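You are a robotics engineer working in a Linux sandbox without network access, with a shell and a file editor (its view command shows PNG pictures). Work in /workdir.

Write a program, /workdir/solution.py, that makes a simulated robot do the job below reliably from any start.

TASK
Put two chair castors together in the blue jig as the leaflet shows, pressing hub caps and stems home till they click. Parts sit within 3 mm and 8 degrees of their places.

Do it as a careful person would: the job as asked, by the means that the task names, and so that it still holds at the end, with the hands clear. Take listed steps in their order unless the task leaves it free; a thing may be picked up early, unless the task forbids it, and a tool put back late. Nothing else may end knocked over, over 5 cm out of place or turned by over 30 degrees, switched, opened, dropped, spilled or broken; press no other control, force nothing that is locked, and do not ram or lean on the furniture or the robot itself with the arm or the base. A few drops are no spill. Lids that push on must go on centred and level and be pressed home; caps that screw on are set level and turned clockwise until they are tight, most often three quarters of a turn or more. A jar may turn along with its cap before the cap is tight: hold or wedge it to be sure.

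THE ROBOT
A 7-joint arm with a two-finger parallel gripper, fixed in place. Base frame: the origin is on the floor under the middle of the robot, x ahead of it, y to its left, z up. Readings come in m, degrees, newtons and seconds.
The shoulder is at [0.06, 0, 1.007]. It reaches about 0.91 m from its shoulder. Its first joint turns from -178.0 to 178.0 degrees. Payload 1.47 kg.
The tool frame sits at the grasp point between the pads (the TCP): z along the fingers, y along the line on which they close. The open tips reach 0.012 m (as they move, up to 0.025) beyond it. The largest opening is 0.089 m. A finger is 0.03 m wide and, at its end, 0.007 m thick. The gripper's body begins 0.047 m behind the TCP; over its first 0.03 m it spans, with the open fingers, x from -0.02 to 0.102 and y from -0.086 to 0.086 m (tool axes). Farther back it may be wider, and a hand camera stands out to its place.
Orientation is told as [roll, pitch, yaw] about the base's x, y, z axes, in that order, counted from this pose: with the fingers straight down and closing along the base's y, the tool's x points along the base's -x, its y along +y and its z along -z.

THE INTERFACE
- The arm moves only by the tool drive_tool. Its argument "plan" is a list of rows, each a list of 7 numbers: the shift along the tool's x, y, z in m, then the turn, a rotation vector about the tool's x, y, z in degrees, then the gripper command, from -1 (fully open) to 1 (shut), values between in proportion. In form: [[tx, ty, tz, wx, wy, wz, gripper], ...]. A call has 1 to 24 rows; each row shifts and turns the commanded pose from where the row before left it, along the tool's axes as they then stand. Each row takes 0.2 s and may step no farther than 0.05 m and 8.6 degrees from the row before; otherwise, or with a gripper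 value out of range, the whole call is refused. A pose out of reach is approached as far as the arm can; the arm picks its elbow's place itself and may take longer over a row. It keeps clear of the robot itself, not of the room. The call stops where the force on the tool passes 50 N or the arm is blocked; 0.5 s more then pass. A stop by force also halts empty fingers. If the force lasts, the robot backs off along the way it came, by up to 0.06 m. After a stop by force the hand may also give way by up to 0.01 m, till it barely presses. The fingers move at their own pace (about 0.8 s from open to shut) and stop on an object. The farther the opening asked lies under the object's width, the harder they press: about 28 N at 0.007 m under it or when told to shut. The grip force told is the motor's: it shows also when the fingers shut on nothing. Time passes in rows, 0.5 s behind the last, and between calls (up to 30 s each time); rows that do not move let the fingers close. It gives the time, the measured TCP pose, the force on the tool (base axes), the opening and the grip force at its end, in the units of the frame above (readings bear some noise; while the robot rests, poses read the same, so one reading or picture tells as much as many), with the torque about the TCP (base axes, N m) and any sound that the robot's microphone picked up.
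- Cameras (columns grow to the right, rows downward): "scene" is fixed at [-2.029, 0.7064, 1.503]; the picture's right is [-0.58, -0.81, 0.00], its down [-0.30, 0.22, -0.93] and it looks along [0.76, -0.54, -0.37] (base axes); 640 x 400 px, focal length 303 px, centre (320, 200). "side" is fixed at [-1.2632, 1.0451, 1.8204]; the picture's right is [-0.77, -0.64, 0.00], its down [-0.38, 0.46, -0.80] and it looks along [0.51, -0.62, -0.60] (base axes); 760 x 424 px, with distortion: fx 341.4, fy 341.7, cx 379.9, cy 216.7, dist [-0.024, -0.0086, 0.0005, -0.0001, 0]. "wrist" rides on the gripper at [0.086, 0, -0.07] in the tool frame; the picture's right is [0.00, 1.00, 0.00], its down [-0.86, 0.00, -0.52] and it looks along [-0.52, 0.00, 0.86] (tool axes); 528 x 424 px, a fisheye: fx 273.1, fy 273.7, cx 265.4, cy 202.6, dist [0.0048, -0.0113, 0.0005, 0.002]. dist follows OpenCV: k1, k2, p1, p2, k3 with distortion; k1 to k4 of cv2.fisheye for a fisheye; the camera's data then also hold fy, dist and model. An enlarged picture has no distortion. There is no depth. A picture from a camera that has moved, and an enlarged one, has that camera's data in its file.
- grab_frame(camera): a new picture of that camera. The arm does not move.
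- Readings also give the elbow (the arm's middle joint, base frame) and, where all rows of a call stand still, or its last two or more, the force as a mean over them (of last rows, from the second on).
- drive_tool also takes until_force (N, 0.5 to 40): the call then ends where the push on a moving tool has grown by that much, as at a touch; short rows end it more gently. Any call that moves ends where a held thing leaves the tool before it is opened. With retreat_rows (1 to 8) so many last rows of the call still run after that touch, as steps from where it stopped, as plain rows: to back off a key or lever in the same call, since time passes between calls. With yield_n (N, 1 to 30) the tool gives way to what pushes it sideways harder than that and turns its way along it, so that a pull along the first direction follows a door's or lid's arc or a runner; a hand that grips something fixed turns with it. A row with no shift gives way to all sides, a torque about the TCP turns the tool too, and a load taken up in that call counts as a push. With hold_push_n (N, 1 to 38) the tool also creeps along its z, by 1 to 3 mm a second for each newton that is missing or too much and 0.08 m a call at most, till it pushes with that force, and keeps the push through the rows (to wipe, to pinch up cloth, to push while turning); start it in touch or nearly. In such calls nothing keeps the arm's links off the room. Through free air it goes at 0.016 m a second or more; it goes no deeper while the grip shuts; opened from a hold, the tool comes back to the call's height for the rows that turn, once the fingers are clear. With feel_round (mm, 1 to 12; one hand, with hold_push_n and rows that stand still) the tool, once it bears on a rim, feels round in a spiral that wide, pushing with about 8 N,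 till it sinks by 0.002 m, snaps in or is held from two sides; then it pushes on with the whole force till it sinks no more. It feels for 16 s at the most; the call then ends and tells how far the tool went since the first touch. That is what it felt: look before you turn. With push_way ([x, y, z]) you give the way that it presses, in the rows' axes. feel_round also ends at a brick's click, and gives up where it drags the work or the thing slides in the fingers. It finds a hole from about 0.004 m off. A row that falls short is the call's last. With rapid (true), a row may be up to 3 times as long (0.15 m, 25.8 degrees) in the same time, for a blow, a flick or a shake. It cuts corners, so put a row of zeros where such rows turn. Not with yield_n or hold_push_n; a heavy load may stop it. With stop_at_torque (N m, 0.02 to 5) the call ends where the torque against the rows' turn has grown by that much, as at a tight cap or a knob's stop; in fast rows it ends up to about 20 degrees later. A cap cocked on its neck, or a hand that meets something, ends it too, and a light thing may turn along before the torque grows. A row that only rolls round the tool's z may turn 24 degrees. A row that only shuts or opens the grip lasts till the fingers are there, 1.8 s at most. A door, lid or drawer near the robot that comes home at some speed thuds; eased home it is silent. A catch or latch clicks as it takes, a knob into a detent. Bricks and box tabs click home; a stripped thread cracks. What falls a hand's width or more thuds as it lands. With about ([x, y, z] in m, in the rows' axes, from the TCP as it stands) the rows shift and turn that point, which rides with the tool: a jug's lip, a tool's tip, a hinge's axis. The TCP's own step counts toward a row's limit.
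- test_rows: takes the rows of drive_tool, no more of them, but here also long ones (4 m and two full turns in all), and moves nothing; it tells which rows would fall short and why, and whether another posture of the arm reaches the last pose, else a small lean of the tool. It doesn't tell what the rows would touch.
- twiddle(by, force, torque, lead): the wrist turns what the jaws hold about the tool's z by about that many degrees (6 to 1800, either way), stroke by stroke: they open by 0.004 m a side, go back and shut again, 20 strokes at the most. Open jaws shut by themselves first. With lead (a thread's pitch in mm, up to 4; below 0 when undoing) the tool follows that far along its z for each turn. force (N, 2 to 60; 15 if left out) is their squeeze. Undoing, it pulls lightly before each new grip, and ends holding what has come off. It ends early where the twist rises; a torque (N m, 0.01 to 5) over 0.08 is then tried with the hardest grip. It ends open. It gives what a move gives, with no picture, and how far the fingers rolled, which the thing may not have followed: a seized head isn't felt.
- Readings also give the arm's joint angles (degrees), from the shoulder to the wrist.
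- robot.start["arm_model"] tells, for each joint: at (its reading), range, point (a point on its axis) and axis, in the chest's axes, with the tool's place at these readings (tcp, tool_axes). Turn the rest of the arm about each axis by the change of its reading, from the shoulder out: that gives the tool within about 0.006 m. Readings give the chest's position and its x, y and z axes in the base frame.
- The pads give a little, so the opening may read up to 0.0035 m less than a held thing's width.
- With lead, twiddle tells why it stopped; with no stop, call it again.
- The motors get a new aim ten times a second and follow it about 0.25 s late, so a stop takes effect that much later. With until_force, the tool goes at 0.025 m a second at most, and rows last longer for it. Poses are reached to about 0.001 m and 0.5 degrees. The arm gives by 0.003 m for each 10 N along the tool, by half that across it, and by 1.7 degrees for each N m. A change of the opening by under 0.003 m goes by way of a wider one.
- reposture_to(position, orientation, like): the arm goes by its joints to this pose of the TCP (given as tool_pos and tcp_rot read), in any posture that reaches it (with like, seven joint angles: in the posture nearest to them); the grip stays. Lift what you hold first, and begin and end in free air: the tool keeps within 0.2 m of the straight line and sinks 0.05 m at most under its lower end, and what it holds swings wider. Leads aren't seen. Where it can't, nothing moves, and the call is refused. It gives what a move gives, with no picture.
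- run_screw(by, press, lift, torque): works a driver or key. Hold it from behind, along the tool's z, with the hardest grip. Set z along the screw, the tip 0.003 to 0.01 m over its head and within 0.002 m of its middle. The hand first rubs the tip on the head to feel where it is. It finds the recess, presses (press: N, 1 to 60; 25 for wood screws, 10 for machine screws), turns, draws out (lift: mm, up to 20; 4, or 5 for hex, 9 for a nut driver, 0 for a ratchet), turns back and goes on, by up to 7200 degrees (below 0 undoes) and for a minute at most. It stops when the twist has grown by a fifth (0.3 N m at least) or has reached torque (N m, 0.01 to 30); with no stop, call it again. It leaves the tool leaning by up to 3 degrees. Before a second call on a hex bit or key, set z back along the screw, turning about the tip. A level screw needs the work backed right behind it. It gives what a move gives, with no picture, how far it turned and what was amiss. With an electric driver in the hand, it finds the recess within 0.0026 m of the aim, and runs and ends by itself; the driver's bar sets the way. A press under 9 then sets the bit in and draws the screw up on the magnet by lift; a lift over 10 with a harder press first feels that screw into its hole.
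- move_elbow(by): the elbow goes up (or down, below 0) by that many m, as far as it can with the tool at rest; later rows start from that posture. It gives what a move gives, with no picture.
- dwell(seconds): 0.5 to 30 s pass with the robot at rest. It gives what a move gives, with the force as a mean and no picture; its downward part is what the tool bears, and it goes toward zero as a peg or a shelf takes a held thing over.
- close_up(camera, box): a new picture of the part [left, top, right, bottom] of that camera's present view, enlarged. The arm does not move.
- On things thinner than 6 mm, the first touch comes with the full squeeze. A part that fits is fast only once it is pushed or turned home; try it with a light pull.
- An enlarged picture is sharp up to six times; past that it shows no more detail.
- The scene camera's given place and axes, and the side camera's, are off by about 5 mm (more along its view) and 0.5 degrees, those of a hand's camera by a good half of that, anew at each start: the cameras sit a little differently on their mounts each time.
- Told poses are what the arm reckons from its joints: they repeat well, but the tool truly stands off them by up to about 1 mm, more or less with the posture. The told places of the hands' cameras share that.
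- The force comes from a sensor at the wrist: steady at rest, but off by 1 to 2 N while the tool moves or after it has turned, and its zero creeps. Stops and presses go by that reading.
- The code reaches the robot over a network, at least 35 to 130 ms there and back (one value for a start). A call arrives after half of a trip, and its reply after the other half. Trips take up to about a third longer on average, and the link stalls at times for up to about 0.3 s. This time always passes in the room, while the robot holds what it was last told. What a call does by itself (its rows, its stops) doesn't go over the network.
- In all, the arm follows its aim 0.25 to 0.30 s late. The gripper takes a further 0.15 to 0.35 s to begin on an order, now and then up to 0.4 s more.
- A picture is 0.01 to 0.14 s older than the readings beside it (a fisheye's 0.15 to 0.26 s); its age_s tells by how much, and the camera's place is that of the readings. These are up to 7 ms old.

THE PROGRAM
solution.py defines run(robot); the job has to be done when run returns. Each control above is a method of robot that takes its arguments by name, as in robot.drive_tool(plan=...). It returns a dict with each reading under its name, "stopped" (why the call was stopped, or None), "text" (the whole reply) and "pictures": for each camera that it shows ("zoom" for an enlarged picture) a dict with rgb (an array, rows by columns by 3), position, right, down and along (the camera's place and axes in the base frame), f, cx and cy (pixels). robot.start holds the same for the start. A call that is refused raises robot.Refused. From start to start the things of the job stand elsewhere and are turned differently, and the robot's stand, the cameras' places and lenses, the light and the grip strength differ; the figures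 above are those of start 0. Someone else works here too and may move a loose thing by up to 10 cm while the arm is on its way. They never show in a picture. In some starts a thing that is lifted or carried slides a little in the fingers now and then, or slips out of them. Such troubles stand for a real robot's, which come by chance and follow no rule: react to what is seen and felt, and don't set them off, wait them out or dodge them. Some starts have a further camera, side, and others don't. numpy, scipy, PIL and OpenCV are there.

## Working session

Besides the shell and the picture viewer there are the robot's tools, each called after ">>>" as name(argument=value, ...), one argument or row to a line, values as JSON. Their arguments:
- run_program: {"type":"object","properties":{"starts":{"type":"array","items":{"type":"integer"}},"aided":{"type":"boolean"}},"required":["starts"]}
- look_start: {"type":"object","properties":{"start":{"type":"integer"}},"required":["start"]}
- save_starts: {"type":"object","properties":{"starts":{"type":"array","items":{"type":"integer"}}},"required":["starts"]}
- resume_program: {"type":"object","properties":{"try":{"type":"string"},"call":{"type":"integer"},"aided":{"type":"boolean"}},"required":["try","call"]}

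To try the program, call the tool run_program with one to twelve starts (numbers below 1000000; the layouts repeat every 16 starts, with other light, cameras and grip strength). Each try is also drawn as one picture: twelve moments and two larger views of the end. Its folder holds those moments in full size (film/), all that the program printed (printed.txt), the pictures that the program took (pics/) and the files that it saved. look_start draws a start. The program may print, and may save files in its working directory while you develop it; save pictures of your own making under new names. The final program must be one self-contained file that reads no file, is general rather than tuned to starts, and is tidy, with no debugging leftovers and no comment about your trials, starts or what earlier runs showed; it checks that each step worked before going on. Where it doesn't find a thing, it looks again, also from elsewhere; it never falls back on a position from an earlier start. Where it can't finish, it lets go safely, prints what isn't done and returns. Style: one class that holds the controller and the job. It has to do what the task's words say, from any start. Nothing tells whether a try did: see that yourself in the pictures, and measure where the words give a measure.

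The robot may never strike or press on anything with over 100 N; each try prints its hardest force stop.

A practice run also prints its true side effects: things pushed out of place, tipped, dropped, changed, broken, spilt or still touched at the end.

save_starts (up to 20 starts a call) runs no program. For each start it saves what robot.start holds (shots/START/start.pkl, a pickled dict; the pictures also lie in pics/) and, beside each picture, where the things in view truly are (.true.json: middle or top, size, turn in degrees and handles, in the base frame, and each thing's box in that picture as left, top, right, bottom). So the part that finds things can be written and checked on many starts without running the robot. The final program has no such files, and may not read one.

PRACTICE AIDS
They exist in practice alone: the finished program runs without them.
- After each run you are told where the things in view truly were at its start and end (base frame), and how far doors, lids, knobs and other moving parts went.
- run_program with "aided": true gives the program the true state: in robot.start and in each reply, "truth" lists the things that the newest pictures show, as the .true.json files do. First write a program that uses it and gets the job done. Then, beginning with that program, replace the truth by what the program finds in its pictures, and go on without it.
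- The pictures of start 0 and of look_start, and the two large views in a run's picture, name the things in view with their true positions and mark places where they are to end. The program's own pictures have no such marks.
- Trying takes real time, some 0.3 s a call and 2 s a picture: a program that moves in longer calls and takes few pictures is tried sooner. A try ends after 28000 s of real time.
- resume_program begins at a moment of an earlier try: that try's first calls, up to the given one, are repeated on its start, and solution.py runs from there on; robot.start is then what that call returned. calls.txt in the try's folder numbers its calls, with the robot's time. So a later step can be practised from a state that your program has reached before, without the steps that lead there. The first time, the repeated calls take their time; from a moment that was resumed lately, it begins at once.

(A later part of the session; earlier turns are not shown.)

View /tmp/a.png

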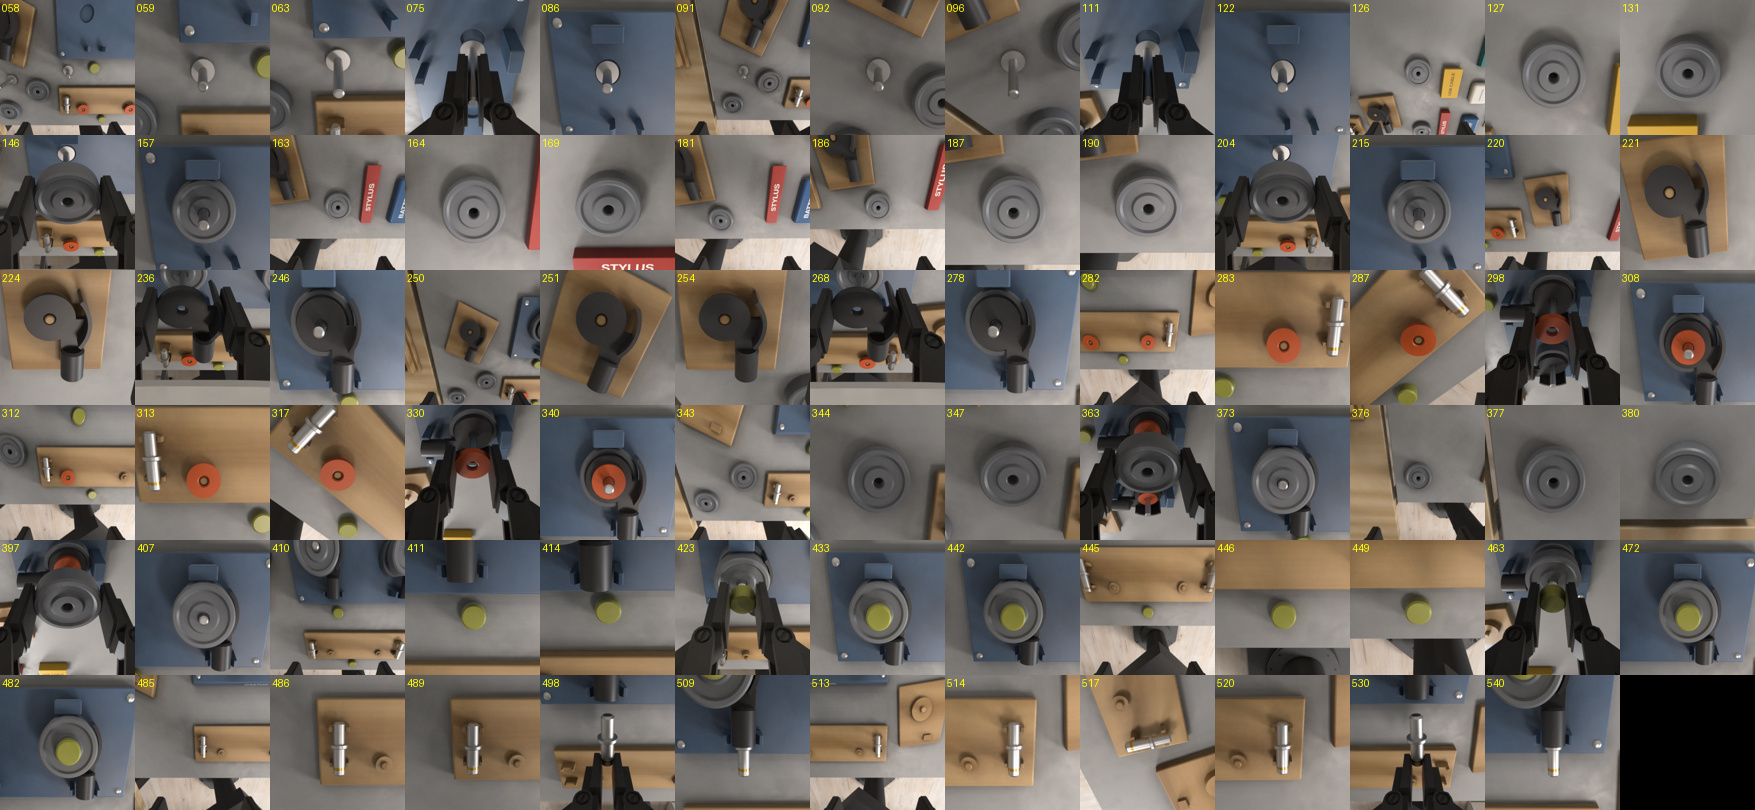

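View /tmp/b.png

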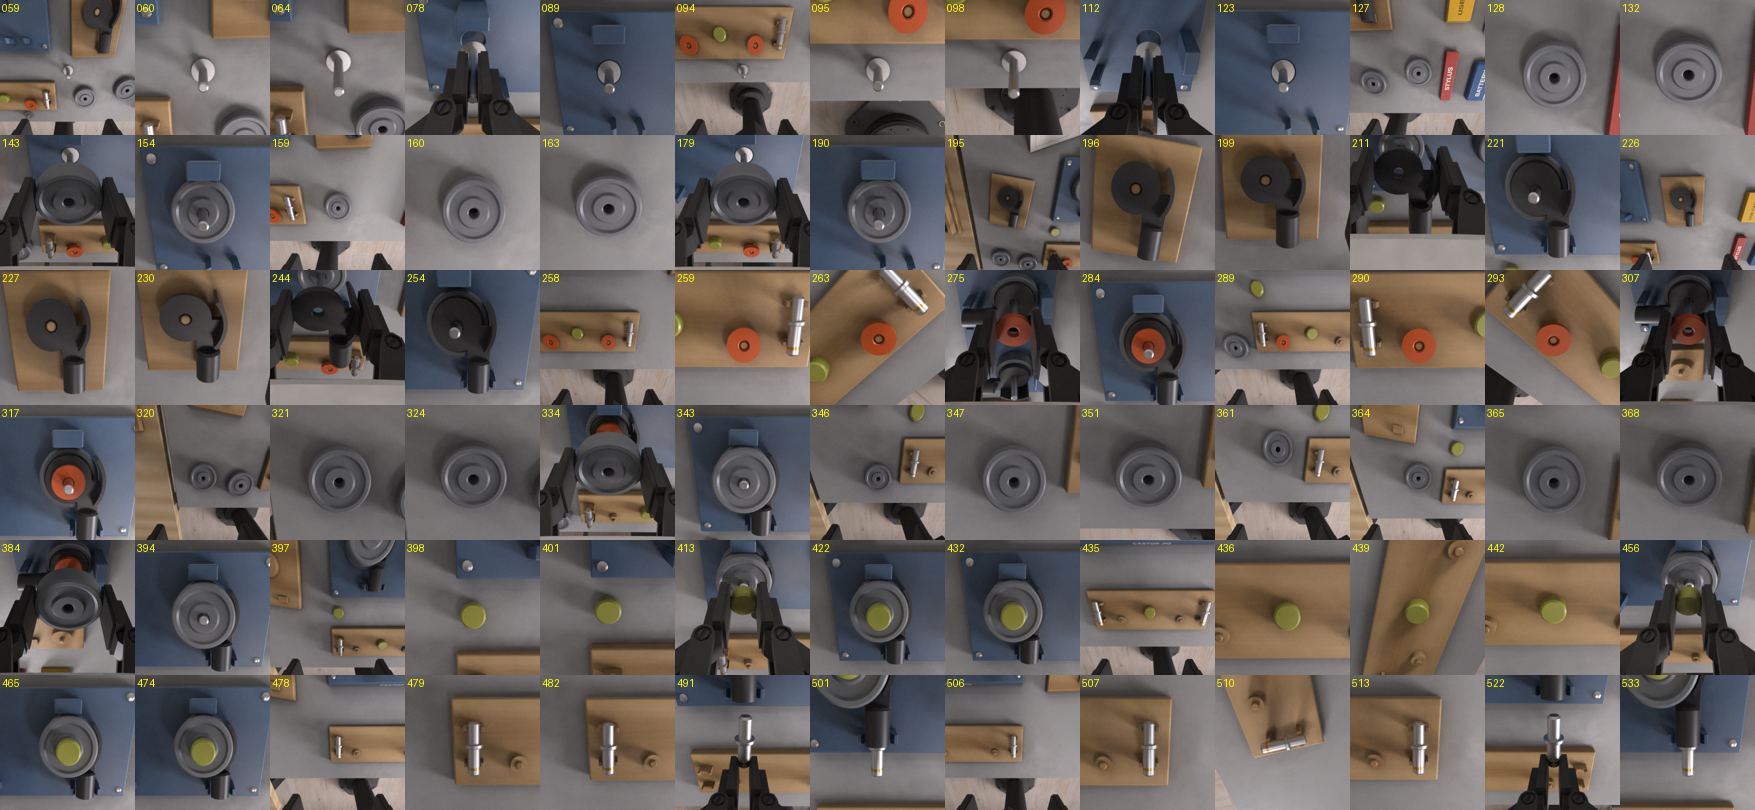

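View /tmp/c.png

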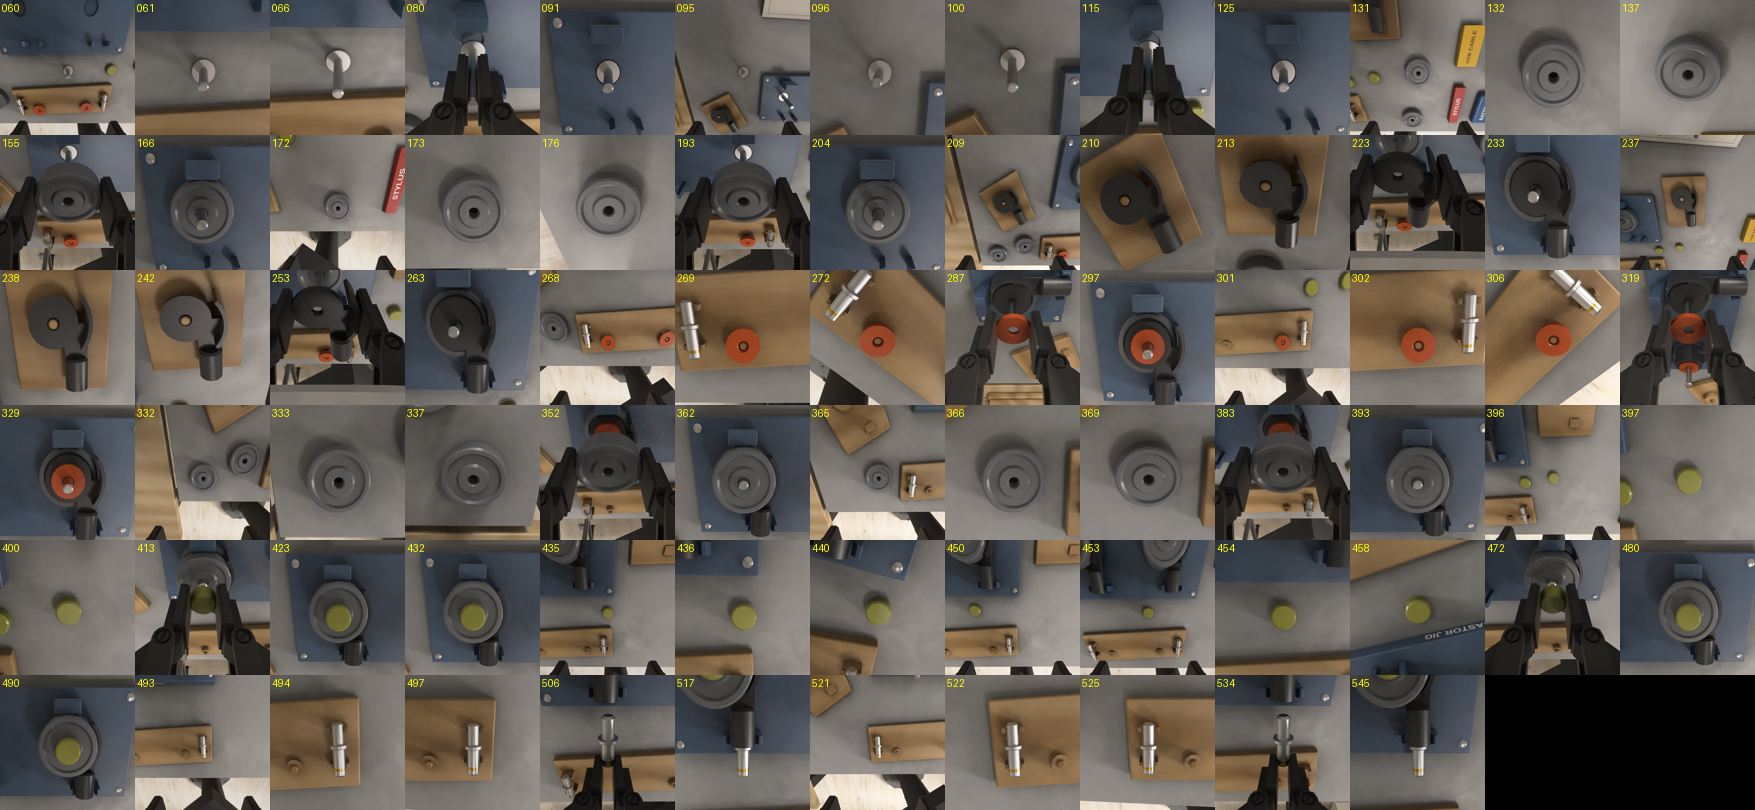

